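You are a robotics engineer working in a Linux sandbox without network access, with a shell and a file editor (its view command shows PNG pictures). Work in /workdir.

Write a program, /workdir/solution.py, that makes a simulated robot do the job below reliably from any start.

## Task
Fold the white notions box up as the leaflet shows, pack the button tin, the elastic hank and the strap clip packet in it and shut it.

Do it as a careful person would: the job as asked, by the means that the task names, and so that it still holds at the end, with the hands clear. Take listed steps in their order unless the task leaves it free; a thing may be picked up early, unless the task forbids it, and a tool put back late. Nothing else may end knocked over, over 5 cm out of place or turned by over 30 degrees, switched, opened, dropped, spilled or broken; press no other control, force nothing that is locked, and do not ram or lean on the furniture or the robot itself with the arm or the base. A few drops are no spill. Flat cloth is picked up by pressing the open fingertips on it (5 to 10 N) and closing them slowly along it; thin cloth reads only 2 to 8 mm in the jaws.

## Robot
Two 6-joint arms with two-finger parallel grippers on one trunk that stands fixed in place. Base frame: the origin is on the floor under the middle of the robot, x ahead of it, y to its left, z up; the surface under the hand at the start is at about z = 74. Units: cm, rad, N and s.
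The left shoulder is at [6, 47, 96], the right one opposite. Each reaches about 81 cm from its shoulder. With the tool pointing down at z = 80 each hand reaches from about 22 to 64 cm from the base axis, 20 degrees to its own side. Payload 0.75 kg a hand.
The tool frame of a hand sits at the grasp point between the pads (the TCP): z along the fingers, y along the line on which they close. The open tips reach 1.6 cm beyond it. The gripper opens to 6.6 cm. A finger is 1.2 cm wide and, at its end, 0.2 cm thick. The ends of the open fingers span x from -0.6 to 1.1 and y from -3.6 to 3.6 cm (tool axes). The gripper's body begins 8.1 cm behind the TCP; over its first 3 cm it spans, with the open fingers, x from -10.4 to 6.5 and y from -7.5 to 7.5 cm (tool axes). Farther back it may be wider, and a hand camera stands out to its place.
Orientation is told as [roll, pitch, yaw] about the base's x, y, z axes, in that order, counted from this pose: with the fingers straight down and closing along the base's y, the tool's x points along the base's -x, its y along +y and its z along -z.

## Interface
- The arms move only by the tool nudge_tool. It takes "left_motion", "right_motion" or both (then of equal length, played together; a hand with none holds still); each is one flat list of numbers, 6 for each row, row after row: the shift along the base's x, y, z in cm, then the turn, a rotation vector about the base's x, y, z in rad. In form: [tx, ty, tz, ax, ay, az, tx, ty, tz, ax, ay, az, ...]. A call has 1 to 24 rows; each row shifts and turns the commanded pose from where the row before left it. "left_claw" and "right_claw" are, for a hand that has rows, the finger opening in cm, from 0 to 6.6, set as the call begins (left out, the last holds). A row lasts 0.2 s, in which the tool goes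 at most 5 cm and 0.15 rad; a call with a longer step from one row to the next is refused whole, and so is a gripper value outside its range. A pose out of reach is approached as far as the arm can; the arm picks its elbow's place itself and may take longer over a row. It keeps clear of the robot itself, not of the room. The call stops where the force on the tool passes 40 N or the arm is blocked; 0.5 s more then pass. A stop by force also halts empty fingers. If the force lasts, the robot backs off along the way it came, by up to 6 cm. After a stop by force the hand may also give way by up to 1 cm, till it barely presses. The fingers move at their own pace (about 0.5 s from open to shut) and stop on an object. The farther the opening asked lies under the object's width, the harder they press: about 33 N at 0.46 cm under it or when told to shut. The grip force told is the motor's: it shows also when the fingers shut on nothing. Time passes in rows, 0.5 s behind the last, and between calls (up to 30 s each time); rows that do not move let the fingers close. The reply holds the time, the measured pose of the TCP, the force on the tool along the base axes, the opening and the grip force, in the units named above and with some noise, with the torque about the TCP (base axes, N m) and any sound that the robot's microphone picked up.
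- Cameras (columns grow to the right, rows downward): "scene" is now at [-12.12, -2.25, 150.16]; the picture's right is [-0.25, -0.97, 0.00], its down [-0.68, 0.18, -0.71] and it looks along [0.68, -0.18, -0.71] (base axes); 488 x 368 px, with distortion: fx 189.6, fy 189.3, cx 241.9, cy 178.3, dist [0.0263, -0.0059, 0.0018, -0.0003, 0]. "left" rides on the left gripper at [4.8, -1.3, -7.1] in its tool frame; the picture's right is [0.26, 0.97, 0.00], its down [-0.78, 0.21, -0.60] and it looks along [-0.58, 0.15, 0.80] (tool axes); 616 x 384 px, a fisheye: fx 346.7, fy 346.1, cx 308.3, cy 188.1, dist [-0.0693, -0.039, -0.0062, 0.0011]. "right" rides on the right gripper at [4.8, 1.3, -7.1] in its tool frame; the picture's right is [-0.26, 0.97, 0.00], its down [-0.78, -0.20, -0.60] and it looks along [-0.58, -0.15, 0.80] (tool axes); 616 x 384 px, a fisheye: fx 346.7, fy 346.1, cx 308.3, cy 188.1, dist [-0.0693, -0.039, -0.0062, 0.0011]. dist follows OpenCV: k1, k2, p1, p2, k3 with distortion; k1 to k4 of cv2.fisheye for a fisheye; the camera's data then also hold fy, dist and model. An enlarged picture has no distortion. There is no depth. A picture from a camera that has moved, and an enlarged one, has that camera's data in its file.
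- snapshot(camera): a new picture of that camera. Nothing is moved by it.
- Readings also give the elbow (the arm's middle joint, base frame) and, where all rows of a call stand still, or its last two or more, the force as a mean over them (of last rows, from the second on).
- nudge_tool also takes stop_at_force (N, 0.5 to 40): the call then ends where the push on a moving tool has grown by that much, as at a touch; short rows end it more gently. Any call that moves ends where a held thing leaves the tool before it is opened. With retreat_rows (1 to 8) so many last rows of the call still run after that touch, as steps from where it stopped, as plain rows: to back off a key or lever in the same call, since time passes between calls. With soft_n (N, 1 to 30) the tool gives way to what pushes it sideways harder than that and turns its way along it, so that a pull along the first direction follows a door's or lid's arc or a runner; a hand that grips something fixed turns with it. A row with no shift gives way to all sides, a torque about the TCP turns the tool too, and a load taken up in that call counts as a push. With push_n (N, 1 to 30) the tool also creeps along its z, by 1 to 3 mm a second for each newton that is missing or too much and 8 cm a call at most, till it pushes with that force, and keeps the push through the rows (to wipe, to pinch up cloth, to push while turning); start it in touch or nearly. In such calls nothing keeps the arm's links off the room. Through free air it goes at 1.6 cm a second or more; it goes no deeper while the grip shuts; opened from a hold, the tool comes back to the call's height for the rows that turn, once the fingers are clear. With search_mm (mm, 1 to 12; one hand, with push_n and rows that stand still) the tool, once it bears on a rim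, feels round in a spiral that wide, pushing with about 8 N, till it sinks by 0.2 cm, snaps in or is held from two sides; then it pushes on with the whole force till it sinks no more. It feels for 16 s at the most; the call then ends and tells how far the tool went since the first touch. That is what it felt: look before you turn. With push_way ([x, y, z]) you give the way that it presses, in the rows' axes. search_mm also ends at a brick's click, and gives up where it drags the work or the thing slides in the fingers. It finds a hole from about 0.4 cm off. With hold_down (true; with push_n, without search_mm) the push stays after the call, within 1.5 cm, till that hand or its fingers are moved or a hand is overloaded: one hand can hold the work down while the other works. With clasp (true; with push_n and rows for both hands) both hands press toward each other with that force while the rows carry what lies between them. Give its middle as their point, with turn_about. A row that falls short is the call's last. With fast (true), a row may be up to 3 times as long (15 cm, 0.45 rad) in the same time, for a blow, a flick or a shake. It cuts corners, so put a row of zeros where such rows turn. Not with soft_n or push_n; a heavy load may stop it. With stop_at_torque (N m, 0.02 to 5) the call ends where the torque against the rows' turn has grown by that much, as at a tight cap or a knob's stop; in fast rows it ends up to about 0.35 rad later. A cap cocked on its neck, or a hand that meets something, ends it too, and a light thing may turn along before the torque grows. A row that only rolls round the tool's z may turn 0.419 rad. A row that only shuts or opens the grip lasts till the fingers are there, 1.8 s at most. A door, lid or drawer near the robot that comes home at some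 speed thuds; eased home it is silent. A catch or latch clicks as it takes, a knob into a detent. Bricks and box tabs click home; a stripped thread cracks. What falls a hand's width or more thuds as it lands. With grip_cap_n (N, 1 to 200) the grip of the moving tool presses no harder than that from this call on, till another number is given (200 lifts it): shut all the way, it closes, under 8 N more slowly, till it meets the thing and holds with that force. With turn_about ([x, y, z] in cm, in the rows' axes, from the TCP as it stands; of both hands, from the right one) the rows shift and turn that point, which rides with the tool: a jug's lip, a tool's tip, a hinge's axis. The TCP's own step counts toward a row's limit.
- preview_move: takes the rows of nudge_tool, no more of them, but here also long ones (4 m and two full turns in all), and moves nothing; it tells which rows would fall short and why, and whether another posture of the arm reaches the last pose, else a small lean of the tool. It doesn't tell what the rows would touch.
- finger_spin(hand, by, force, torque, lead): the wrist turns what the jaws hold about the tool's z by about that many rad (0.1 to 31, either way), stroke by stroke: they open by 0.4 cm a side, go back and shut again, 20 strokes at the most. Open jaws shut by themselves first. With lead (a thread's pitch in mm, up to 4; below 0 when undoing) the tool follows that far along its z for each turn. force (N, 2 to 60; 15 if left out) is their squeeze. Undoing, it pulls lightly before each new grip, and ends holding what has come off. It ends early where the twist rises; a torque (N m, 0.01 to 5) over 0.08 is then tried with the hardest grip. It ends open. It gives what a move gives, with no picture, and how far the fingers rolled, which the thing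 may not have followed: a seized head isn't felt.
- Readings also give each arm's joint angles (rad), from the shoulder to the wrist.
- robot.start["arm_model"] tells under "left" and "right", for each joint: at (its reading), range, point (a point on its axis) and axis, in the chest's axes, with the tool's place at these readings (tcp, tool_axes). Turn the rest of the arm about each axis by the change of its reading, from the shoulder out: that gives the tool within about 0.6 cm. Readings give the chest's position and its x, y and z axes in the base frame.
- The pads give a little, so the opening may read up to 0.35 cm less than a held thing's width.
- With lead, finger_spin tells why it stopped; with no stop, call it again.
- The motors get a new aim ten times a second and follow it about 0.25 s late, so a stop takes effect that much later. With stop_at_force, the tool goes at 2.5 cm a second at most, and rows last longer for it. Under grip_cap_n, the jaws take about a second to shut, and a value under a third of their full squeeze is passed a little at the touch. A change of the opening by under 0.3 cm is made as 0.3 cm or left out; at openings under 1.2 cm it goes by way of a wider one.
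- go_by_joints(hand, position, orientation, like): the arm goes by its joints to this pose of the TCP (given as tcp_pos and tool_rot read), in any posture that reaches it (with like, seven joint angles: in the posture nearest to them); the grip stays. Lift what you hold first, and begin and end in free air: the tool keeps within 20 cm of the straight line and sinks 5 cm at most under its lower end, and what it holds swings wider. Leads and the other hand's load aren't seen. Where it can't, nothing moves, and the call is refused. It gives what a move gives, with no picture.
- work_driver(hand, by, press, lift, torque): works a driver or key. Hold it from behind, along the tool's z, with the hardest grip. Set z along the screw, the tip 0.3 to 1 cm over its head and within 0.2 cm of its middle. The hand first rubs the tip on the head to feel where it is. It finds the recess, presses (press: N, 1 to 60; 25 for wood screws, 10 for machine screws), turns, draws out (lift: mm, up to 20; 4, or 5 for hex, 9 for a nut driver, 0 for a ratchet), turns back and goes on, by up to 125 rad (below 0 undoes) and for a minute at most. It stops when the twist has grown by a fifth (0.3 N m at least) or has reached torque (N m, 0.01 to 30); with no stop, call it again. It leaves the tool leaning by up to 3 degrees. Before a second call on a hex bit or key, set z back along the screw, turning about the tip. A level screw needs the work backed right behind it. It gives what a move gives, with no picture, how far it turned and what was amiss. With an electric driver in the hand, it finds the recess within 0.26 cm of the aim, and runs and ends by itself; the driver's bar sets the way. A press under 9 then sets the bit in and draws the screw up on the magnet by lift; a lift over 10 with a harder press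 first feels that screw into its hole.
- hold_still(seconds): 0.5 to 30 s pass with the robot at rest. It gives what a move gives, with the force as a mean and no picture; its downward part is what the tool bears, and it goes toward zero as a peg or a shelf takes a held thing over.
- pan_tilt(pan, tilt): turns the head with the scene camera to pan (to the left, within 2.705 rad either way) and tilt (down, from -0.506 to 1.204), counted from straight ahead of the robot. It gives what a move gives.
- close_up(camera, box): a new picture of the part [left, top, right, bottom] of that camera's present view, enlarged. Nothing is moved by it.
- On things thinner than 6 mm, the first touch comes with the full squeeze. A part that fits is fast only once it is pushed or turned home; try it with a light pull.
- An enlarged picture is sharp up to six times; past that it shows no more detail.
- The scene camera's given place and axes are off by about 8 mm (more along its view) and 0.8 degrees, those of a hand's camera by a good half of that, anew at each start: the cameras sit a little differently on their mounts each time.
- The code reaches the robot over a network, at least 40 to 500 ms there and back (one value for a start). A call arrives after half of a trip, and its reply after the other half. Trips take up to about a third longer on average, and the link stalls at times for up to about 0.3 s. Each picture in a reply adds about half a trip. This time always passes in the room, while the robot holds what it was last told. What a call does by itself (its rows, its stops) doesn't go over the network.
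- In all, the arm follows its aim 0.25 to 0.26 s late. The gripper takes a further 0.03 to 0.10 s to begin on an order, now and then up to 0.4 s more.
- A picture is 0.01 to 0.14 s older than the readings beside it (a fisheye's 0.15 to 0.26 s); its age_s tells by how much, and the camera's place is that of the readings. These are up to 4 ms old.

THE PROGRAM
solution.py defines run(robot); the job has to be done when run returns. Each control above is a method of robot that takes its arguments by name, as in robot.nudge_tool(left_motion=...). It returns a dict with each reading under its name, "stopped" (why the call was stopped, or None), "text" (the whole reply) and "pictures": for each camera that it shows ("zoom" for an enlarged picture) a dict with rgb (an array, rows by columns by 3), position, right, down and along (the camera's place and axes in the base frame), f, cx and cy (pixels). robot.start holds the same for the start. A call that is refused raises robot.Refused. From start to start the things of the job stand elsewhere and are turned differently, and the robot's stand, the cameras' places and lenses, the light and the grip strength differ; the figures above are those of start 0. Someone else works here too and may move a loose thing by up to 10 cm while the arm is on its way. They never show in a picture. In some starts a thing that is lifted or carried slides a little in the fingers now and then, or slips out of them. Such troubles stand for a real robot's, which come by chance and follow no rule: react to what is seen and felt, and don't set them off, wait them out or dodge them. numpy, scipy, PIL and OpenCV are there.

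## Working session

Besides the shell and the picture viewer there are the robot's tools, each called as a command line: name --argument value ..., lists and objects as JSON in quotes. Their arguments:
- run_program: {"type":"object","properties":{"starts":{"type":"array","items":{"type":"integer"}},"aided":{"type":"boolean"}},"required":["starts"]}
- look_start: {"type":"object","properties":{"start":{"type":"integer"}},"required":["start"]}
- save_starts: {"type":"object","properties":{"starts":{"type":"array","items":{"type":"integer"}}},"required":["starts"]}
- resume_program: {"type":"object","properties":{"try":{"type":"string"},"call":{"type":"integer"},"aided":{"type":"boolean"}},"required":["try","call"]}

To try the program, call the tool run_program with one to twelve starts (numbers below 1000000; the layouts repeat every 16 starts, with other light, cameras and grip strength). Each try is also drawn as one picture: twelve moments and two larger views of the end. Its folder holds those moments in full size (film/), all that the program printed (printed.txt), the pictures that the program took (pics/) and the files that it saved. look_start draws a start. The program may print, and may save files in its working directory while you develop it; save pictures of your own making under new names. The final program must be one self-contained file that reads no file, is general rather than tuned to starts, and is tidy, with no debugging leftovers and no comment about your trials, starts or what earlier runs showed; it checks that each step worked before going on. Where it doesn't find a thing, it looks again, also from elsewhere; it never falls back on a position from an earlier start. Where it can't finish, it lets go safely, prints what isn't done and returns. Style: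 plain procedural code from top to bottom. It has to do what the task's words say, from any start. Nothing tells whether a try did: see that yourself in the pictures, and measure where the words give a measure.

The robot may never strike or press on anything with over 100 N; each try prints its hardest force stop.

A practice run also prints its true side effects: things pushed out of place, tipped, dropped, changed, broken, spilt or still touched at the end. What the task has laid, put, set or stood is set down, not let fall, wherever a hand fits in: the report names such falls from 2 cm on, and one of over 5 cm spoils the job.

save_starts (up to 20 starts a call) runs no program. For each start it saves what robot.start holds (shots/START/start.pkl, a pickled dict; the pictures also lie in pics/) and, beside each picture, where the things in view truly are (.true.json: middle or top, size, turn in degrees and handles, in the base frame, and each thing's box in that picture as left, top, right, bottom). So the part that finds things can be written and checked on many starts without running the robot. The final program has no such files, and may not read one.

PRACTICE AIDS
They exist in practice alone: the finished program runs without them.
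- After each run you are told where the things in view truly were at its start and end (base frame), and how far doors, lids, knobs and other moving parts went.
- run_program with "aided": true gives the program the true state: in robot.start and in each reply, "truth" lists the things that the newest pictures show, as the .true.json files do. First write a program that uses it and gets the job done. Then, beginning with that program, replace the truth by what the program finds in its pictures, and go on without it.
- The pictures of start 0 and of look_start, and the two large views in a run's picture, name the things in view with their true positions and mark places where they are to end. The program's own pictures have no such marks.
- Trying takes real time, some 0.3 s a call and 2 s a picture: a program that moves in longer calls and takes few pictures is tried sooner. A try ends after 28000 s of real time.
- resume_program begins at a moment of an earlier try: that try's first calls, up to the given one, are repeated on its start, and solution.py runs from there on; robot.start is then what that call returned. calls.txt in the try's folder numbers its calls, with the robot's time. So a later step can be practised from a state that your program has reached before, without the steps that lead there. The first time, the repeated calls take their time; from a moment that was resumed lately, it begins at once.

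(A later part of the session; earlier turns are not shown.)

```bash
cd /workdir; wc -l src/*.py dev/dbg.py dev/full.py dev/tail.py; cat mk.sh; cat src/a_base.py src/b_model.py src/c_arm.py
```

```text
   71 src/a_base.py
  147 src/b_model.py
  275 src/c_arm.py
  360 src/d_vision.py
  124 src/e_start.py
  260 src/f_crease.py
   77 src/g_ears.py
   90 src/h_front.py
  235 src/i_items.py
  152 src/j_lid.py
   50 src/k_run.py
  100 dev/dbg.py
   36 dev/full.py
    4 dev/tail.py
 1981 total
#!/bin/bash
# mk.sh [python lines overriding RESUME/VERBOSE/UNTIL ...]
cd /workdir; (cat dev/full.py; echo "UNTIL='shut_lid'"; for l in "$@"; do echo "$l"; done) > tmp/exp.py; ./build.sh tmp/exp.py
"""Fold the notions box, pack it and shut it.

Lengths are in cm, fold angles in degrees. In the box's own frame x points away from the robot,
y towards the double front wall and z up; the lid lies on the side of negative y.
"""
import re
from types import SimpleNamespace

import cv2
import numpy as np
from scipy.ndimage import map_coordinates
from scipy.optimize import least_squares
from scipy.spatial import ConvexHull
from scipy.spatial.transform import Rotation

HANDS = ('left', 'right')
UP = np.array([0.0, 0.0, 1.0])
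S = SimpleNamespace(clicks=0, holder=None, spot=None)


class Trouble(Exception):
    """A step can't be finished."""


# ---------------------------------------------------------------- geometry

def unit(v):
    return np.asarray(v, float) / np.linalg.norm(v)


def turn(vector):
    return Rotation.from_rotvec(vector).as_matrix()


def turn_vector(matrix):
    return Rotation.from_matrix(matrix).as_rotvec()


def wrap(angle):
    return (angle + np.pi) % (2 * np.pi) - np.pi


def tool_axes(fingers, closing):
    """Tool axes for fingers that point one way and close, as nearly as they can, along another."""
    z = unit(fingers)
    y = unit(np.asarray(closing, float) - z * np.dot(closing, z))
    return np.column_stack([np.cross(y, z), y, z])


def inside(points, outline):
    """Which of the points lie in the polygon."""
    a = np.asarray(outline, float)
    b = np.roll(a, -1, axis=0)
    x, y = points[:, :1], points[:, 1:2]
    crosses = (a[:, 1] > y) != (b[:, 1] > y)
    at = a[:, 0] + (y - a[:, 1]) * (b[:, 0] - a[:, 0]) / (b[:, 1] - a[:, 1] + 1e-12)
    return (crosses & (x < at)).sum(1) % 2 == 1


def mirror(points):
    return [(-x, y) for x, y in points[::-1]]


def both(half):
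    return half + mirror(half)


def block(xs, ys, zs):
    return [(x, y, z) for x in xs for y in ys for z in zs]


# ---------------------------------------------------------------- the box

TABLE = 74.0
HALF = 0.15
SIDE = [(8.15, -8.35), (12.35, -8.35), (12.35, 8.35), (8.15, 8.35)]
FRONT_EAR = [(8.4, 8.32), (12.2, 8.32), (12.2, 11.78), (11.18, 13.8), (8.4, 13.8)]
BACK_EAR = [(8.4, -13.28), (11.2, -13.28), (12.18, -11.3), (12.18, -8.33), (8.4, -8.33)]
WING = [(7.7, -28.5), (11.15, -27.15), (11.15, -17.32), (10.52, -16.05), (9.83, -14.95), (9.07, -14.11),
        (8.35, -13.65), (7.7, -13.5)]
INNER_WALL = [(7.8, 13.63), (7.5, 17.6), (6.16, 17.6), (6.02, 17.9), (2.9, 17.9), (2.72, 17.6)]
SLOT = [(2.65, 8.15), (6.25, 8.15), (6.25, 7.72), (2.65, 7.72)]

# Each panel of the flat blank: the panel it hangs on, a point of its crease, the way it runs from there, its outline.
PANELS = {
    'floor': (None, (0, 0), (0, 0), both([(8.15, -8.68), (8.15, 8.65)])),
    'far side': ('floor', (8.15, 0), (1, 0), SIDE),
    'near side': ('floor', (-8.15, 0), (-1, 0), mirror(SIDE)),
    'far front ear': ('far side', (10.3, 8.32), (0, 1), FRONT_EAR),
    'near front ear': ('near side', (-10.3, 8.32), (0, 1), mirror(FRONT_EAR)),
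    'far back ear': ('far side', (10.3, -8.33), (0, -1), BACK_EAR),
    'near back ear': ('near side', (-10.3, -8.33), (0, -1), mirror(BACK_EAR)),
    'front wall': ('floor', (0, 8.65), (0, 1), both([(8.22, 8.65), (8.22, 12.95)])),
    'wall top': ('front wall', (0, 12.95), (0, 1), both([(7.8, 12.95), (7.8, 13.63)])),
    'inner wall': ('wall top', (0, 13.63), (0, 1), both(INNER_WALL)),
    'back wall': ('floor', (0, -8.68), (0, -1), both([(8.1, -12.98), (8.1, -8.68)])),
    'lid': ('back wall', (0, -12.98), (0, -1), both([(7.7, -29.28), (7.7, -12.98)])),
    'far wing': ('lid', (7.7, -21), (1, 0), WING),
    'near wing': ('lid', (-7.7, -21), (-1, 0), mirror(WING)),
    'flap': ('lid', (0, -29.28), (0, -1), both([(6.05, -32.6), (7.16, -29.28)])),
}
NAMES = list(PANELS)
PIVOT = np.array([[*PANELS[n][1], 0.0] for n in NAMES])
HINGE = np.array([[PANELS[n][2][1], -PANELS[n][2][0], 0.0] for n in NAMES])


def ancestors(name):
    return [] if name is None else [name] + ancestors(PANELS[name][0])


CARRIES = np.array([[hinge in ancestors(panel) for hinge in NAMES] for panel in NAMES])


def cut_edges(step=0.35):
    """Points on both faces of the blank's cut edges: their panels, their places and the outward directions."""
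    found = []
    loops = [(k, PANELS[n][3]) for k, n in enumerate(NAMES)] + [(0, SLOT), (0, mirror(SLOT))]
    for number, (k, outline) in enumerate(loops):
        for a, b in zip(np.array(outline), np.roll(outline, -1, axis=0)):
            length = np.linalg.norm(b - a)
            out = np.array([b[1] - a[1], a[0] - b[0]]) / length
            count = int(length / step + 0.3)
            for p in a + np.outer((np.arange(count) + 0.5) / max(count, 1), b - a):
                joined = any(inside((p + 0.08 * out)[None], PANELS[n][3])[0] for n in NAMES)
                if number >= len(NAMES) or not joined:
                    found += [[k, *p, level, *out, 0] for level in (-HALF, HALF)]
    found = np.array(found)
    return found[:, 0].astype(int), found[:, 1:4], found[:, 4:7]


EDGE_PANEL, EDGE_AT, EDGE_OUT = cut_edges()


def panel_frames(place, folds):
    """The rotations and offsets that carry the flat panels into the base frame (folds in rad)."""
    turns = turn(HINGE * folds[:, None])
    Rs, ts = [turn(UP * place[2])], [np.array([place[0], place[1], TABLE + HALF])]
    for k in range(1, len(NAMES)):
        parent = NAMES.index(PANELS[NAMES[k]][0])
        Rs.append(Rs[parent] @ turns[k])
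        ts.append(ts[parent] + Rs[parent] @ (PIVOT[k] - turns[k] @ PIVOT[k]))
    return np.array(Rs), np.array(ts)


def carried(frames, panels, points):
    return np.einsum('nij,nj->ni', frames[0][panels], points) + frames[1][panels]


def seen_edges(frames, eye):
    """Which edge points show a step from white card to the dark cut or the table, where, and along and across which ways."""
    Rs, ts = frames
    points = carried(frames, EDGE_PANEL, EDGE_AT)
    face = Rs[EDGE_PANEL, :, 2] * np.sign(EDGE_AT[:, 2:])
    out = np.einsum('nij,nj->ni', Rs[EDGE_PANEL], EDGE_OUT)
    sight = (eye - points) / np.linalg.norm(eye - points, axis=1)[:, None]
    own_face, cut = (face * sight).sum(1) > 0.12, (out * sight).sum(1) > 0.3
    hidden, backed = np.zeros((2, len(points)), bool)
    for k, name in enumerate(NAMES):
        a, e = (points - ts[k]) @ Rs[k], (eye - ts[k]) @ Rs[k]
        for level in (-HALF, HALF):
            t = (level - a[:, 2]) / (e[2] - a[:, 2])
            hit = (EDGE_PANEL != k) & inside(a + t[:, None] * (e - a), PANELS[name][3])
            hidden |= hit & (t > 1e-4) & (t < 1)
            backed |= hit & (t < -1e-4) & (level * e[2] > 0)
    seen = ~hidden & np.where(cut, own_face | backed, own_face & ~backed)
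    return seen, EDGE_AT * (1 - 0.25 * np.outer(cut, UP)), np.cross(out, face), np.where(cut[:, None], -face, out)


# ---------------------------------------------------------------- what is believed

# One vector holds the box's place, its folds, both arms' joint offsets and the head camera's error.
PLACE = slice(0, 3)
FOLDS = slice(3, 18)
OFFSET = {'left': slice(18, 24), 'right': slice(24, 30)}
HEAD = slice(30, 36)


def reset_belief():
    S.x = np.zeros(36)
    joints = np.radians([2.5, 0.6, 0.8, 5, 3, 4])
    S.cov = np.diag(np.r_[10, 10, 1, np.full(15, 0.004), joints, joints, 0.8, 0.8, 0.8, 0.015, 0.015, 0.015] ** 2)


def fold(name):
    return np.degrees(S.x[FOLDS][NAMES.index(name)])


def fold_doubt(name):
    return np.degrees(np.sqrt(np.diag(S.cov)[FOLDS][NAMES.index(name)]))


def expect(name, angle, doubt):
    """Forget what was seen of a fold and take it to be at about this angle."""
    k = FOLDS.start + NAMES.index(name)
    S.x[k] = np.radians(angle)
    S.cov[k, :] = S.cov[:, k] = 0
    S.cov[k, k] = np.radians(doubt) ** 2


def loosen(shift, folds=0.0):
    """Allow for the box having slid, and its folds having changed, by about this much."""
    S.cov[PLACE, PLACE] += np.diag([shift, shift, shift / 10]) ** 2
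    S.cov[FOLDS, FOLDS] += np.diag((np.abs(S.x[FOLDS]) > 0.1) * np.radians(folds)) ** 2


def box_axes():
    return turn(UP * S.x[2])


def at_box(point):
    """A point of the box's frame, whose z counts from the table, in the base frame."""
    return box_axes() @ np.asarray(point, float) + [S.x[0], S.x[1], TABLE]


def in_box(point):
    return (np.asarray(point, float) - [S.x[0], S.x[1], TABLE]) @ box_axes()


# ---------------------------------------------------------------- the arms

TIP = np.array([0.3, 0.0, 1.6])
FINGER = [(x, y, z) for z, xs, ys in ((1.6, (-0.2, 0.8), (0.0, 0.2)), (-3.7, (-2.05, 2.15), (0.45, 2.1)),
                                      (-5.4, (-2.75, 3.25), (0.6, 2.8)), (-8.0, (-2.15, 2.65), (0.6, 2.8)))
          for x in xs for y in ys]
HAND_BODY = [block((-2.3, 2.8), (-7.7, 7.7), (-11, -8)), block((-3, 3.5), (-3, 3), (-22, -8)),
             block((-10.5, 0), (-2.8, 2.8), (-15.5, -9.5)), block((2, 6.3), (-2.6, 2.6), (-9.5, -5.8))]
OPEN = 6.6
STIFFNESS = np.array([84.0, 275.0, 290.0, 47.0, 90.0, 10.0])


def load_arm(hand):
    model = S.robot.start['arm_model'][hand]
    used = [k for k, axis in enumerate(model['axis']) if np.any(axis)]
    chest = np.array(S.robot.start['chest position'])
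    return SimpleNamespace(
        used=used, at=np.array(model['at'])[used], range=np.array(model['range'])[used],
        axis=np.array([unit(model['axis'][k]) for k in used]), point=np.array(model['point'])[used] + chest,
        tcp=np.array(model['tcp']) + chest, axes=Rotation.from_matrix(np.array(model['tool_axes']).T).as_matrix(),
        aim=None, lead=None, push=None, bend=None, sent=None, moves=0, slack=np.zeros(6), mount=None)


def chain(hand, q):
    """The TCP, the tool axes, and the joints' axes and points at these joint angles."""
    arm = S.arm[hand]
    R, t, axes, points = np.eye(3), np.zeros(3), [], []
    for axis, point, T in zip(arm.axis, arm.point, turn(arm.axis * (q - arm.at)[:, None])):
        axes.append(R @ axis)
        points.append(R @ point + t)
        t, R = t + R @ (point - T @ point), R @ T
    return R @ arm.tcp + t, R @ arm.axes, np.array(axes), np.array(points)


def solve_joints(hand, pose, q):
    """Joint angles near q for a pose of the TCP, and by how much they miss it."""
    low, high = S.arm[hand].range.T
    for _ in range(50):
        p, R, axes, points = chain(hand, q)
        miss = np.r_[pose[0] - p, 20 * turn_vector(pose[1] @ R.T)]
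        if np.abs(miss).max() < 2e-3:
            break
        J = np.vstack([np.cross(axes, p - points).T, 20 * axes.T])
        step = np.linalg.solve(J.T @ J + 0.1 * np.eye(6), J.T @ miss)
        q = np.clip(q + step / max(1.0, np.abs(step).max() / 0.3), low + 0.02, high - 0.02)
    return q, np.abs(miss).max()


def posture(hand, pose):
    """Joint angles for a pose anywhere in reach, with the wrist not flipped; None if there are none."""
    for roll in (0.0, 2.0, -2.0):
        q, miss = solve_joints(hand, pose, np.array([0.7, 0.5, 1.2, 0.0, 1.2, roll]))
        if miss < 0.02 and abs(q[3]) < 2.0:
            return q
    return None


def ease(hand, poses):
    """The least margin, in rad, that the poses leave to a stretched arm, a straight wrist and the joints' ends."""
    low, high = S.arm[hand].range.T
    q, least = posture(hand, poses[0]), 0.5
    if q is None:
        return -1.0
    for pose in poses:
        q, miss = solve_joints(hand, pose, q)
        least = min(least, q[2] - 0.25, abs(q[4]) - 0.1, (q - low).min(), (high - q).min(), 0.5 - 10 * miss)
    return least


def easiest(hand, choices, poses_for, enough=0.5):
    """The choice whose poses the arm takes most easily; the earlier choices are preferred."""
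    return choices[int(np.argmax([min(enough, ease(hand, poses_for(c))) - 0.02 * k for k, c in enumerate(choices)]))]


def read_pose(hand):
    angles = Rotation.from_euler('xyz', S.reading[hand + '_tool_rot']).as_matrix()
    return np.array(S.reading[hand + '_tcp_pos'], float), angles @ np.diag([-1.0, 1.0, -1.0])


def read_joints(hand):
    """The motors' joint angles, worked out from the pose reading, which is the finer one."""
    return solve_joints(hand, read_pose(hand), np.array(S.reading[hand + '_joint angles'])[S.arm[hand].used])[0]


def offset(hand):
    return S.x[OFFSET[hand]] + S.arm[hand].slack


def pose_now(hand):
    """Where the TCP truly is."""
    return chain(hand, read_joints(hand) + offset(hand))[:2]


def pose_aimed(hand):
    """Where the TCP would be if nothing were in its way."""
    return chain(hand, S.arm[hand].aim + offset(hand))[:2]


def tip_now(hand, point=TIP):
    p, R = pose_now(hand)
    return p + R @ point


def opening(hand):
    return S.reading[hand + '_grip_width']


def note(reply):
    if 'left_tcp_pos' in reply:
        S.reading = reply
    S.clicks += sum(line.count('click') for line in reply['text'].splitlines() if line.startswith('heard'))
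    return reply


def give(hand, q):
    """How far the joints sag under the arm's weight, and how far friction lets them lag."""
    p, R, axes, points = chain(hand, q)
    elbow, grip = (np.cross(axes, centre - points)[:, 2] / 100 for centre in (points[2], p - 10 * R[:, 2]))
    sag = -np.array([0, 1.98, 0.99, 5.88, 3.07, 0]) * grip - [0, 1.32 * elbow[1], 0, 0, 0, 0]
    return np.radians(sag), np.radians([0.04, 0.13 + 1.4 * abs(grip[1]), 0.42, 0.2, 0.18, 0.22])


def bend_for(hand, q, force):
    """How far the joints have to be told beyond their angles for the fingertips to push with this force."""
    p, R, axes, points = chain(hand, q)
    return np.cross(axes, (p + R @ TIP - points) / 100) @ force / STIFFNESS


def command_for(hand, q):
    """The pose to ask for, so that the motors come to rest at these angles."""
    arm = S.arm[hand]
    return chain(hand, q + arm.bend + arm.lead - give(hand, q)[0])[:2]


def start_from_here(hand):
    """Take the arm's aim to be where it stands."""
    arm = S.arm[hand]
    arm.aim, arm.moves = read_joints(hand), 0
    arm.lead, arm.push, arm.bend = np.zeros(6), np.zeros(3), np.zeros(6)
    arm.sent = command_for(hand, arm.aim)


def in_free_air(hand):
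    """After a move on which the hand touched nothing, learn what the arm was truly told."""
    arm = S.arm[hand]
    q = read_joints(hand)
    gain = 1.0 if arm.moves == 0 else 0.5
    p, R = command_for(hand, q)
    arm.sent = arm.sent[0] + gain * (p - arm.sent[0]), turn(gain * turn_vector(R @ arm.sent[1].T)) @ arm.sent[1]
    arm.aim, arm.moves = q, arm.moves + 1


def row_to(hand, q, force):
    """The row that takes a hand on to true joint angles, leading each joint by its sag, friction and load.

    A hard press on the table takes the arm's weight off the joints, and with it some of their friction.
    """
    arm, aim = S.arm[hand], q - offset(hand)
    lag, bend = give(hand, aim)[1] * np.interp(-force[2], [10, 18], [1, 0.5]), bend_for(hand, aim, force)
    arm.lead = np.clip(arm.lead + 8 * (aim + bend - arm.aim - arm.bend), -lag, lag)
    arm.aim, arm.bend, arm.push = aim, bend, force
    p, R = command_for(hand, aim)
    step, swing = p - arm.sent[0], turn_vector(R @ arm.sent[1].T)
    over = max(1.0, np.linalg.norm(step) / 4.9, np.linalg.norm(swing) / 0.148)
    arm.sent = arm.sent[0] + step / over, turn(swing / over) @ arm.sent[1]
    return [float(v) / over for v in (*step, *swing)]


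def drive(paths, claws=None, pushes=None, loaded=False, **options):
    """Play paths of true joint angles, one set to a row. Returns why the motion was stopped, or None.

    A hand's push is given row by row, or as one force that is reached within three rows.
    Card that slides out between the fingers stops a call too; unless the hand is loaded, the motion then goes on.
    """
    count, steps = max(len(path) for path in paths.values()), {}
    for hand in HANDS:
        now, path = S.arm[hand].push, paths.get(hand, [S.arm[hand].aim + offset(hand)])
        forces = (pushes or {}).get(hand, now)
        if np.ndim(forces) < 2:
            forces = now + np.outer(np.arange(1, min(3, count) + 1) / min(3, count), forces - now)
        steps[hand] = [(path[min(k, len(path) - 1)], forces[min(k, len(forces) - 1)]) for k in range(count + 3)]
    first, end, hands = 0, count, list(paths)
    while first < end:
        call = {hand + '_claw': float(width) for hand, width in (claws or {}).items()}
        for hand in hands:
            call[hand + '_motion'] = [v for step in steps[hand][first:min(first + 24, end)] for v in row_to(hand, *step)]
        stopped = note(S.robot.nudge_tool(**call, **options))['stopped']
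        if not stopped:
            first += 24
            continue
        for hand in HANDS:
            start_from_here(hand)
        row = re.search(r'row (\d+).*left the tool', stopped)
        if loaded or not row:
            return stopped
        first, end, hands = first + max(1, int(row[1])), count + 3, HANDS
    return None


def line_path(hand, poses, pace):
    """Joint angles along straight lines through the poses, at this many cm to a row."""
    q = S.arm[hand].aim + offset(hand)
    p, R = chain(hand, q)[:2]
    path = []
    for p_next, R_next in poses:
        swing = turn_vector(R_next @ R.T)
        count = max(1, int(np.ceil(max(np.linalg.norm(p_next - p) / pace, np.linalg.norm(swing) / min(0.11, 0.1 * pace)))))
        for t in np.arange(1, count + 1) / count:
            q, miss = solve_joints(hand, (p + t * (p_next - p), turn(t * swing) @ R), q)
            if miss > 0.5:
                raise Trouble(f'the {hand} hand does not reach {np.round(p_next, 1)}')
            path.append(q)
        p, R = p_next, R_next
    return path


def glide(hand, poses, pace=1.0, claw=None, push=None, **options):
    claws, pushes = (None if value is None else {hand: value} for value in (claw, push))
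    return drive({hand: line_path(hand, poses, pace)}, claws, pushes, **options)


def follow(hand, steps, claw=None, **options):
    """Play poses, one to a row, each with the force that the fingertips are to push with there."""
    q, path = S.arm[hand].aim + offset(hand), []
    for pose, _ in steps:
        q, miss = solve_joints(hand, pose, q)
        if miss > 0.5:
            raise Trouble(f'the {hand} hand does not reach {np.round(pose[0], 1)}')
        path.append(q)
    forces = np.array([force for _, force in steps])
    return drive({hand: path}, None if claw is None else {hand: claw}, {hand: forces}, **options)


def shift(hand, by, pace=1.0, **options):
    p, R = pose_aimed(hand)
    return glide(hand, [(p + by, R)], pace, **options)


def settle(hand, pose, within=0.17, tries=3):
    """Correct the hand, which touches nothing, until it stands at the pose."""
    for _ in range(tries):
        p, R = pose_now(hand)
        if np.linalg.norm(pose[0] - p) < within and np.linalg.norm(turn_vector(pose[1] @ R.T)) < 0.02:
            return
        glide(hand, [pose], 1.5)
        in_free_air(hand)


def joint_path(hand, pose):
    """Joint angles from here to a pose, with all joints turning evenly."""
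    goal = posture(hand, pose)
    if goal is None:
        raise Trouble(f'the {hand} hand does not reach {np.round(pose[0], 1)}')
    start = S.arm[hand].aim + offset(hand)
    fine = [chain(hand, start + t * (goal - start))[:2] for t in np.linspace(0, 1, 11)]
    rate = max(max(np.linalg.norm(b[0] - a[0]) / 3.5, np.linalg.norm(turn_vector(b[1] @ a[1].T)) / 0.115)
               for a, b in zip(fine, fine[1:]))
    count = max(1, int(np.ceil(10 * rate)))
    return [start + (goal - start) * k / count for k in range(1, count + 1)]


def travel(poses, claws=None):
    """Swing one or both hands through free air."""
    stopped = drive({hand: joint_path(hand, pose) for hand, pose in poses.items()}, claws)
    for hand in poses:
        in_free_air(hand)
    return stopped


def box_pose(point, fingers, closing, on_hand=TIP):
    """The pose that puts a point of the hand at a point of the box, with directions in the box's frame."""
    R = box_axes() @ tool_axes(fingers, closing)
    return at_box(point) - R @ on_hand, R
```

```bash
cd /workdir; cat src/d_vision.py src/e_start.py
```

```text
# ---------------------------------------------------------------- cameras

MOUNT_AT = np.array([4.82, 1.28, -7.09])
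MOUNT_AXES = np.array([[-0.2560, 0.9667, 0.0], [-0.7758, -0.2054, -0.5966], [-0.5767, -0.1528, 0.8026]]).T


def project(cam, points):
    """Pixels of points of the base frame."""
    d = np.atleast_2d(points) - cam['position']
    x, y, z = d @ cam['right'], d @ cam['down'], d @ cam['along']
    k = cam.get('dist')
    if cam.get('model') == 'fisheye':
        r = np.hypot(x, y) + 1e-12
        t = np.minimum(np.arctan2(r, z), 1.25)
        scale = t * (1 + k[0] * t ** 2 + k[1] * t ** 4 + k[2] * t ** 6 + k[3] * t ** 8) / r
        u, v = x * scale, y * scale
    else:
        u, v = x / z, y / z
        if cam.get('model') == 'radial':
            r2 = u * u + v * v
            scale = 1 + k[0] * r2 + k[1] * r2 ** 2 + k[4] * r2 ** 3
            u, v = (u * scale + 2 * k[2] * u * v + k[3] * (r2 + 2 * u * u),
                    v * scale + k[2] * (r2 + 2 * v * v) + 2 * k[3] * u * v)
    return np.column_stack([cam['cx'] + cam['f'] * u, cam['cy'] + cam.get('fy', cam['f']) * v])


def placed(picture, position, axes):
    return dict(picture, position=position, right=axes[:, 0], down=axes[:, 1], along=axes[:, 2])


def in_view(cam, points, border=4):
    rows, cols = cam['rgb'].shape[:2]
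    u, v = project(cam, points).T
    d = points - cam['position']
    ahead = d @ cam['along'] > 0.52 * np.linalg.norm(d, axis=1)
    return ahead & (u > border) & (u < cols - 1 - border) & (v > border) & (v < rows - 1 - border)


def hidden_by(solid, eye, points, margin):
    """Which of the sight lines to the points pass through the convex solid."""
    planes = ConvexHull(solid).equations
    start = planes[:, :3] @ eye + planes[:, 3] - margin
    rate = (points - eye) @ planes[:, :3].T
    t = -start / np.where(np.abs(rate) < 1e-9, 1e-9, rate)
    return np.where(rate < 0, t, 0).max(1).clip(0) < np.where(rate >= 0, t, 1).min(1).clip(None, 1)


def finger_solids(width):
    return [np.array([(x, side * (y + width / 2), z) for x, y, z in FINGER]) for side in (-1, 1)]


def robot_solids(hand):
    """Convex pieces of an arm and its hand, as they stand now."""
    p, R, _, points = chain(hand, read_joints(hand) + offset(hand))
    solids = [np.array(s) @ R.T + p for s in finger_solids(opening(hand)) + HAND_BODY]
    cube = np.array(block((-4, 4), (-4, 4), (-4, 4)))
    return solids + [np.vstack([points[a] + cube, points[b] + cube]) for a, b in ((1, 2), (2, 4))]


def log_colours(picture, blur=0.7):
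    return np.log(cv2.GaussianBlur(picture['rgb'].astype(np.float32), (0, 0), blur) + 8)


def shade(picture):
    """Log brightness in blue, less for what is warmer in colour than the white card, like its brown cut or wood."""
    red, _, blue = np.moveaxis(log_colours(picture), 2, 0)
    white = np.percentile((red - blue)[blue >= np.percentile(blue, 93)], 25)
    return blue - 1.5 * np.maximum(0, red - blue - white - 0.04)


def find_edges(image, at, normal, reach):
    """Along each normal, the best step from light to dark: its offset, its height and its light side."""
    offsets = np.arange(-reach - 2, reach + 2.1, 0.5)
    q = at[:, None] + offsets[None, :, None] * normal[:, None]
    line = map_coordinates(image, [q[..., 1], q[..., 0]], order=1, mode='nearest')
    drop, offsets = line[:, :-4] - line[:, 4:], offsets[2:-2]
    peak = (drop[:, 1:-1] >= drop[:, :-2]) & (drop[:, 1:-1] >= drop[:, 2:])
    k = (peak * np.minimum(drop[:, 1:-1], 0.35) * np.exp(-0.5 * (offsets[1:-1] / reach) ** 2)).argmax(1) + 1
    i = np.arange(len(k))
    a, b, c = drop[i, k - 1], drop[i, k], drop[i, k + 1]
    between = 0.5 * np.clip(0.5 * (a - c) / (a - 2 * b + c - 1e-9), -1, 1)
    return offsets[k] + between, b * peak[i, k - 1], line[i, k - 1]


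def edge_normals(cam, points, along, out):
    """Pixels of edge points and the normals there that point to the outer side."""
    at = project(cam, points)
    tangent = project(cam, points + 0.01 * along) - at
    normal = np.column_stack([tangent[:, 1], -tangent[:, 0]]) / (np.linalg.norm(tangent, axis=1)[:, None] + 1e-12)
    return at, normal * np.sign(((project(cam, points + 0.01 * out) - at) * normal).sum(1))[:, None]


def finger_edges(width):
    """Points on the outline of the open fingertips in the tool frame, and the ways along and into them."""
    points, along, inward = [], [], []
    for side in (-1, 1):
        for start, way, length, into in (((0.785, width / 2 + 0.2, 1.6), (0.229, 0.349, -1), 2.6, (-1, 0, 0)),
                                         ((-0.183, width / 2, 1.6), (-0.344, 0.09, -1), 2.6, (0, 1, 0)),
                                         ((-0.183, width / 2, 1.6), (1, 0, 0), 0.97, (0, 1, 0))):
            flip = np.array([1, side, 1])
            for t in np.arange(0.15, length - 0.1, 0.12):
                points.append(flip * (np.array(start) + t * np.array(way)))
                along.append(flip * way)
                inward.append(flip * into)
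    return np.array(points), np.array(along), np.array(inward)


def find_mount(hand, picture):
    """Where the hand's camera sits, from the outline of the open fingers; None if that isn't clear."""
    flip = np.diag([1.0, 1.0 if hand == 'right' else -1.0, 1.0])
    axes = flip @ MOUNT_AXES @ np.diag([flip[1, 1], 1.0, 1.0])
    points, along, inward = finger_edges(opening(hand))
    image = log_colours(picture).mean(2)
    prior = np.diag(1 / np.array([0.3, 0.3, 0.7, 0.005, 0.005, 0.007]) ** 2)

    def camera(e):
        return placed(picture, flip @ MOUNT_AT + axes @ e[:3], axes @ turn(e[3:]))

    best = (0.6, None)
    for depth in (0.0, 1.0, -1.0):
        e = np.array([0, 0, depth, 0, 0, 0])
        for reach in (30, 18, 10, 5, 3, 2):
            at, normal = edge_normals(camera(e), points, along, inward)
            found, height, _ = find_edges(image, at, normal, reach)
            target, scale = at + found[:, None] * normal, max(0.5, reach / 4)
            for _ in range(3):
                miss, *nudged = [((project(camera(e + d), points) - target) * normal).sum(1)
                                 for d in [np.zeros(6), *(1e-5 * np.eye(6))]]
                J = (np.array(nudged) - miss).T / 1e-5
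                weight = (height > 0.12) / (scale ** 2 + miss ** 2)
                e = e - np.linalg.solve(J.T @ (weight[:, None] * J) + prior, J.T @ (weight * miss) + prior @ e)
        share = np.mean((height > 0.12) & (np.abs(miss) < 1))
        if share > best[0]:
            best = (share, (camera(e)['position'], axes @ turn(e[3:])))
    return best[1]


def take(camera):
    """A picture, with what is needed to work out where it was taken from."""
    picture = dict(note(S.robot.snapshot(camera=camera))['pictures'][camera], source=camera)
    picture['solids'] = [s for hand in HANDS if hand != camera for s in robot_solids(hand)]
    if camera == 'scene':
        S.overview = picture
    else:
        picture.update(joints=read_joints(camera), width=opening(camera))
    return picture


def take_close(centre, half_width):
    """An enlarged picture from the head camera, round a point of the base frame."""
    cam = camera_of(S.overview, S.x)[0]
    u, v = project(cam, centre)[0]
    w = half_width * cam['f'] / ((centre - cam['position']) @ cam['along'])
    rows, cols = cam['rgb'].shape[:2]
    u, v = np.clip(u, w, cols - w), np.clip(v, 0.75 * w, rows - 0.75 * w)
    box = [int(u - w), int(v - 0.75 * w), int(u + w), int(v + 0.75 * w)]
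    picture = dict(note(S.robot.close_up(camera='scene', box=box))['pictures']['zoom'], source='scene')
    picture['solids'] = [s for hand in HANDS for s in robot_solids(hand)]
    return picture


def camera_of(picture, x, slack=0.0):
    """The camera of a picture as it truly stood, the own fingers before it, and the axes of its errors."""
    hand = picture['source']
    if hand == 'scene':
        position = picture['position'] + x[HEAD][:3]
        axes = turn(x[HEAD][3:]) @ np.column_stack([picture['right'], picture['down'], picture['along']])
        return placed(picture, position, axes), [], (np.eye(3), np.tile(position, (3, 1)))
    p, R, axes, points = chain(hand, picture['joints'] + x[OFFSET[hand]] + slack)
    at, mount = S.arm[hand].mount
    return placed(picture, p + R @ at, R @ mount), [s @ R.T + p for s in finger_solids(picture['width'])], (axes, points)


# ---------------------------------------------------------------- seeing the box

SLACK = np.radians([0.12, 0.15, 0.25, 0.25, 0.3, 0.3])


def box_edges(picture, x, slack, margin):
    """The visible edge points: their numbers, places on their panels, pixels and normals towards the dark side."""
    cam, fingers, _ = camera_of(picture, x, slack)
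    frames = panel_frames(x[PLACE], x[FOLDS])
    seen, local, along, dark = seen_edges(frames, cam['position'])
    points = carried(frames, EDGE_PANEL, local)
    seen &= in_view(cam, points)
    for solid in fingers:
        seen &= ~hidden_by(solid, cam['position'], points, margin)
    for solid in picture['solids']:
        seen &= ~hidden_by(solid, cam['position'], points, margin + 0.2)
    return (np.flatnonzero(seen), local[seen], *edge_normals(cam, points[seen], along[seen], dark[seen]))


def edge_rates(picture, x, slack, which, local, normal):
    """Pixels of edge points, how they move along their normals with each unknown, and pixels per cm."""
    cam, _, (axes, pivots) = camera_of(picture, x, slack)
    frames = panel_frames(x[PLACE], x[FOLDS])
    panels = EDGE_PANEL[which]
    points = carried(frames, panels, local)
    at = project(cam, points)
    slope = np.column_stack([((project(cam, points + 1e-3 * e) - at) * normal).sum(1) * 1e3 for e in np.eye(3)])

    def about(axes, pivots):
        return np.einsum('nki,ni->nk', np.cross(axes[None], points[:, None] - pivots[None]), slope)

    J = np.zeros((len(points), len(x) + 6))
    J[:, :2] = slope[:, :2]
    J[:, 2:3] = about(UP[None], frames[1][:1])
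    hinges = np.einsum('kij,kj->ki', frames[0], HINGE)
    J[:, FOLDS] = about(hinges, carried(frames, np.arange(len(NAMES)), PIVOT)) * CARRIES[panels]
    if picture['source'] == 'scene':
        J[:, HEAD] = -np.hstack([slope, about(axes, pivots)])
    else:
        J[:, OFFSET[picture['source']]] = J[:, -6:] = -about(axes, pivots)
    return at, J, np.linalg.norm(slope, axis=1)


def fit_box(picture, start, reach):
    """Fit the belief to a picture from a first guess, searching this many pixels for each edge."""
    size = len(S.x)
    mean = np.r_[S.x, np.zeros(6)]
    prior = np.zeros((size + 6, size + 6))
    prior[:size, :size] = np.linalg.inv(S.cov)
    prior[size:, size:] = np.diag(SLACK ** -2)
    z = np.r_[start, np.zeros(6)]
    image = shade(picture)
    lit = np.percentile(image, 97) - 1.2
    fit = SimpleNamespace(share=0.0, count=0, score=-np.inf, picture=picture)
    for reach in [r for r in (40, 30, 20, 12, 8, 5, 3, 2, 2) if r <= reach]:
        which, local, at, normal = box_edges(picture, z[:size], z[size:], 0.1 + 0.01 * reach)
        if len(which) < 25:
            return fit
        found, height, light = find_edges(image, at, normal, reach)
        target, clear = at + found[:, None] * normal, (height > 0.12) & (light > lit)
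        for _ in range(3):
            at, J, zoom = edge_rates(picture, z[:size], z[size:], which, local, normal)
            miss = ((at - target) * normal).sum(1)
            spread = np.hypot(max(0.4, reach / 4), 0.025 * zoom)
            weight = clear / (spread ** 2 + miss ** 2) / 6
            information = J.T @ (weight[:, None] * J) + prior
            z = z - np.linalg.solve(information, J.T @ (weight * miss) + prior @ (z - mean))
    fit.x, fit.slack, fit.cov = z[:size], z[size:], np.linalg.inv(information)[:size, :size]
    fit.which, fit.at, fit.good = which, at, clear & (np.abs(miss) < 2.4 * spread)
    fit.share, fit.count = fit.good.mean(), fit.good.sum()
    fit.surprise = np.sqrt((z - mean) @ prior @ (z - mean))
    fit.score = fit.count - (~fit.good).sum() - fit.surprise ** 2
    return fit


def shows(fit, name):
    """Whether a fit rests on enough edge points of a panel and of those that hang on it."""
    good = fit.good[CARRIES[EDGE_PANEL[fit.which], NAMES.index(name)]]
    return good.sum() >= 6 and good.mean() > 0.6


def best_fit(picture, guesses=({},), tries=14):
    """The best of several fits. They start from guesses of some folds' angles and from places strewn widely."""
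    for name, angle in guesses[0].items():
        expect(name, angle, 40)
    narrow = np.ones(len(S.x))
    narrow[[FOLDS.start + NAMES.index(name) for name in guesses[0]]] = 0.15
    strew = narrow[:, None] * np.linalg.cholesky(S.cov) @ np.random.default_rng(0).standard_normal((len(S.x), tries))
    best = None
    for n in range(tries):
        start = S.x + strew[:, n] * (n >= len(guesses))
        for name, angle in guesses[n % len(guesses)].items():
            start[FOLDS.start + NAMES.index(name)] += np.radians(angle - fold(name))
        fit = fit_box(picture, start, 30)
        if best is None or fit.score > best.score:
            best = fit
        if n + 1 >= len(guesses) and best.share > 0.88 and best.surprise < 4 and all(shows(best, k) for k in guesses[0]):
            break
    return best


def accept(fit):
    S.x, S.cov = fit.x, fit.cov
    if fit.picture['source'] != 'scene':
        S.arm[fit.picture['source']].slack = fit.slack


GRID = 0.5
GRID_CORNER = np.array([5.0, -65.0])
GRID_SHAPE = (150, 260)


def from_above(cam, image, level):
    """An image resampled on a grid at this height: rows run along x, columns along y."""
    cells = np.indices(GRID_SHAPE).reshape(2, -1).T * GRID + GRID_CORNER
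    pixels = project(cam, np.column_stack([cells, np.full(len(cells), level)])).astype(np.float32)
    return cv2.remap(image, pixels.reshape(*GRID_SHAPE, 2), None, cv2.INTER_LINEAR)


def cover(shapes, eye, level):
    """The cells of the grid that these outlines cover for the eye."""
    mask = np.zeros(GRID_SHAPE, np.uint8)
    for points in shapes:
        flat = eye[:2] + (points - eye)[:, :2] * ((level - eye[2]) / (points[:, 2:] - eye[2]))
        cells = ((flat - GRID_CORNER) / GRID)[:, ::-1]
        cv2.fillConvexPoly(mask, cv2.convexHull((cells * 16).astype(np.int32)), 1, shift=4)
    return mask


def box_outlines(place):
    Rs, ts = panel_frames(place, S.x[FOLDS])
    return [np.array(PANELS[name][3]) @ Rs[k][:, :2].T + ts[k] for k, name in enumerate(NAMES)]


def search_box(picture, swing, within):
    """The place at which the box's outline matches a picture of the head camera best."""
    cam, level = camera_of(picture, S.x)[0], TABLE + 2 * HALF
    image = from_above(cam, shade(picture), level)
    dark, light = np.percentile(image[50:100, 70:190], [25, 85])
    image = np.clip((image - (dark + light) / 2) / (light - dark), -0.35, 0.35)
    image[cover(picture['solids'], cam['position'], level) > 0] = 0
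    spectrum = np.fft.rfft2(image)
    shifts = np.stack(np.meshgrid(*[np.fft.fftfreq(n, 1 / n) * GRID for n in GRID_SHAPE], indexing='ij'), -1)
    best = (-np.inf, None)
    for yaw in S.x[2] + np.radians(np.arange(-swing, swing + 1, 2.0)):
        mask = cover(box_outlines(np.r_[S.x[:2], yaw]), cam['position'], level).astype(np.float32)
        rim = mask - cv2.GaussianBlur(mask, (0, 0), 3)
        score = np.fft.irfft2(spectrum * np.conj(np.fft.rfft2(rim)), GRID_SHAPE)
        score[np.linalg.norm(shifts, axis=2) > within] = -np.inf
        if score.max() > best[0]:
            best = (score.max(), np.r_[S.x[:2] + shifts.reshape(-1, 2)[score.argmax()], yaw])
    return best[1]


def find_box(guesses=({},), swing=30, within=14):
    """Find the box with the head camera, wherever near its last place it now lies."""
    S.x[PLACE] = search_box(take('scene'), swing, within)
    loosen(2.0)
    fit = best_fit(take_close(at_box([0, -7, 0]), 32), guesses)
    if fit.share < 0.6 or fit.count < 60:
        return False
    accept(fit)
    return True


def look(camera, guesses=({},)):
    """Bring the belief up to date from a new picture. Returns the fit, or None if the box isn't seen."""
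    picture = take(camera) if camera in HANDS else take_close(*camera)
    fit = best_fit(picture, guesses)
    if fit.share < 0.78:
        before = S.x.copy(), S.cov.copy()
        again = best_fit(picture, guesses) if find_box(guesses) else fit
        if again.score > fit.score:
            fit = again
        else:
            S.x, S.cov = before
    if fit.share < 0.6 or fit.count < 40:
        return None
    accept(fit)
    return fit


def see_box():
    """Bring the box's place up to date with the head camera."""
    loosen(0.5, 1.0)
    if not look((at_box([0, -7, 0]), 32)):
        raise Trouble('the box is not to be seen')
# ---------------------------------------------------------------- getting about

SIGN = {'left': 1, 'right': -1}
SHOULDER = {hand: np.array([6.0, 47.0 * SIGN[hand], 96.0]) for hand in HANDS}
WORK_PLACE = np.array([38.0, 3.5, 0.0])
FREE_SPOT = (4.5, 1.5)


def leaning(hand, point, lean):
    """Tool axes that lean by this many degrees towards the hand's shoulder, with the wrist not rolled."""
    away = unit((point - SHOULDER[hand]) * [1, 1, 0])
    return tool_axes(away * np.sin(np.radians(lean)) - UP * np.cos(np.radians(lean)), np.cross(UP, away))


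def tip_pose(point, R):
    return point - R @ TIP, R


def raised(pose, by):
    return pose[0] + by * UP, pose[1]


def rise(hand, height):
    """Go straight up until the fingertips are this high over the table."""
    pose = pose_aimed(hand)
    missing = TABLE + height - (pose[0] + pose[1] @ TIP)[2]
    if missing > 0.3:
        glide(hand, [raised(pose, missing)], 2.0, push=0)
        in_free_air(hand)


def go(hand, pose, claw=None, height=9.0):
    """Swing the hand to a pose in free air by way of this height, over whatever stands between."""
    rise(hand, height)
    missing = max(0.0, TABLE + height - (pose[0] + pose[1] @ TIP)[2])
    stopped = travel({hand: raised(pose, missing)}, None if claw is None else {hand: claw})
    if missing and not stopped:
        stopped = glide(hand, [pose], 2.0)
        in_free_air(hand)
    if stopped:
        raise Trouble(f'the {hand} hand was stopped on its way')


def park(*hands):
    for hand in hands:
        rise(hand, 9.0)
    travel({hand: (np.array([28.0, 36.0 * SIGN[hand], 100.0]), tool_axes(-UP, [0, 1, 0])) for hand in hands})


# ---------------------------------------------------------------- getting ready

def get_ready():
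    """Find the blank, and learn from looks at it where each hand truly is."""
    travel({hand: (np.array([28.0, 36.0 * SIGN[hand], 100.0]), tool_axes(-UP, [0, 1, 0])) for hand in HANDS},
           dict.fromkeys(HANDS, OPEN))
    for pan in (0.0, 0.25, -0.25):
        note(S.robot.pan_tilt(pan=pan, tilt=0.9))
        S.x[PLACE] = 42.0, 3.0, 0.0
        if find_box(swing=70, within=25):
            break
    else:
        raise Trouble('the flat box is not to be seen')
    for hand in HANDS:
        s, seen = SIGN[hand], 0
        for point, fingers, closing in (([36, 8 * s, 94], [0.15, -0.25 * s, -1], [s, 0.6, 0]),
                                        ([36, 4 * s, 84], [0.2, -0.35 * s, -1], [s, 0.6, 0]),
                                        ([33, 6 * s, 82], [0.05, -0.1 * s, -1], [0, 1, 0]),
                                        ([40, 4 * s, 82], [0.3, -0.5 * s, -1], [s, -0.4, 0])):
            travel({hand: tip_pose(np.array(point, float), tool_axes(fingers, closing))})
            if S.arm[hand].mount is None:
                S.arm[hand].mount = find_mount(hand, take(hand))
            seen += bool(S.arm[hand].mount and look(hand))
        if seen < 2:
            raise Trouble(f'the {hand} hand does not see the box')
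        park(hand)
    for item in THINGS:
        find_thing(item)


def lies_at(place, within):
    return np.linalg.norm(S.x[:2] - place[:2]) < within and abs(S.x[2] - place[2]) < 0.06 * within


def slide_box(goal=WORK_PLACE):
    """Press a fingertip on each end of the box and slide it to where both hands reach all of it.

    A finger that has only a short way to go presses lightly, so that the card turns under it.
    """
    spots = {'left': FREE_SPOT if fold('front wall') > 5 else (0.0, 11.0), 'right': (0.0, -22.0)}

    def spot(hand, place):
        return turn(UP * place[2]) @ [*spots[hand], 0.0] + [*place[:2], TABLE + 2 * HALF]

    def paths(points, pace):
        return {hand: line_path(hand, [tip_pose(p, axes[hand]) for p in points(hand)], pace) for hand in HANDS}

    for attempt in range(7):
        if lies_at(goal, 1.0 if attempt < 4 else 2.0):
            return park(*HANDS)
        clear_the_way(goal)
        start = S.x[PLACE].copy()
        axes = {hand: easiest(hand, [leaning(hand, spot(hand, start), lean) for lean in (0, 8, 16, 24, 32)],
                              lambda R: [tip_pose(spot(hand, place), R) for place in (start, goal)]) for hand in HANDS}
        travel({hand: tip_pose(spot(hand, start) + 6.5 * UP, axes[hand]) for hand in HANDS}, dict.fromkeys(HANDS, 0.0))
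        loosen(0.2)
        if not look((at_box([0, -7, 0]), 32)) or not lies_at(start, 1.5):
            continue
        start = S.x[PLACE].copy()
        ways = {hand: spot(hand, goal) - spot(hand, start) for hand in HANDS}
        longest = max(np.linalg.norm(way) for way in ways.values())
        pushes = {hand: (5.5 * way - max(3 * longest, 10 * np.linalg.norm(way)) * UP) / longest for hand, way in ways.items()}
        drive(paths(lambda hand: [spot(hand, start)], 1.2))
        drive(paths(lambda hand: [spot(hand, start)] * 3, 1.0), pushes={hand: pushes[hand] * UP for hand in HANDS})
        drive(paths(lambda hand: [spot(hand, p) for p in np.linspace(start, goal, int(longest / 0.7) + 3)], 3.0), pushes=pushes)
        for h in HANDS: show(h, 'slid')
        drive(paths(lambda hand: [spot(hand, goal)] * 2 + [spot(hand, goal) + 6.5 * UP], 1.5), pushes=dict.fromkeys(HANDS, 0))
        for hand in HANDS:
            in_free_air(hand)
        S.x[PLACE] = goal
        loosen(2.0)
        look((at_box([0, -7, 0]), 32))
    raise Trouble('the box does not slide into reach')
```

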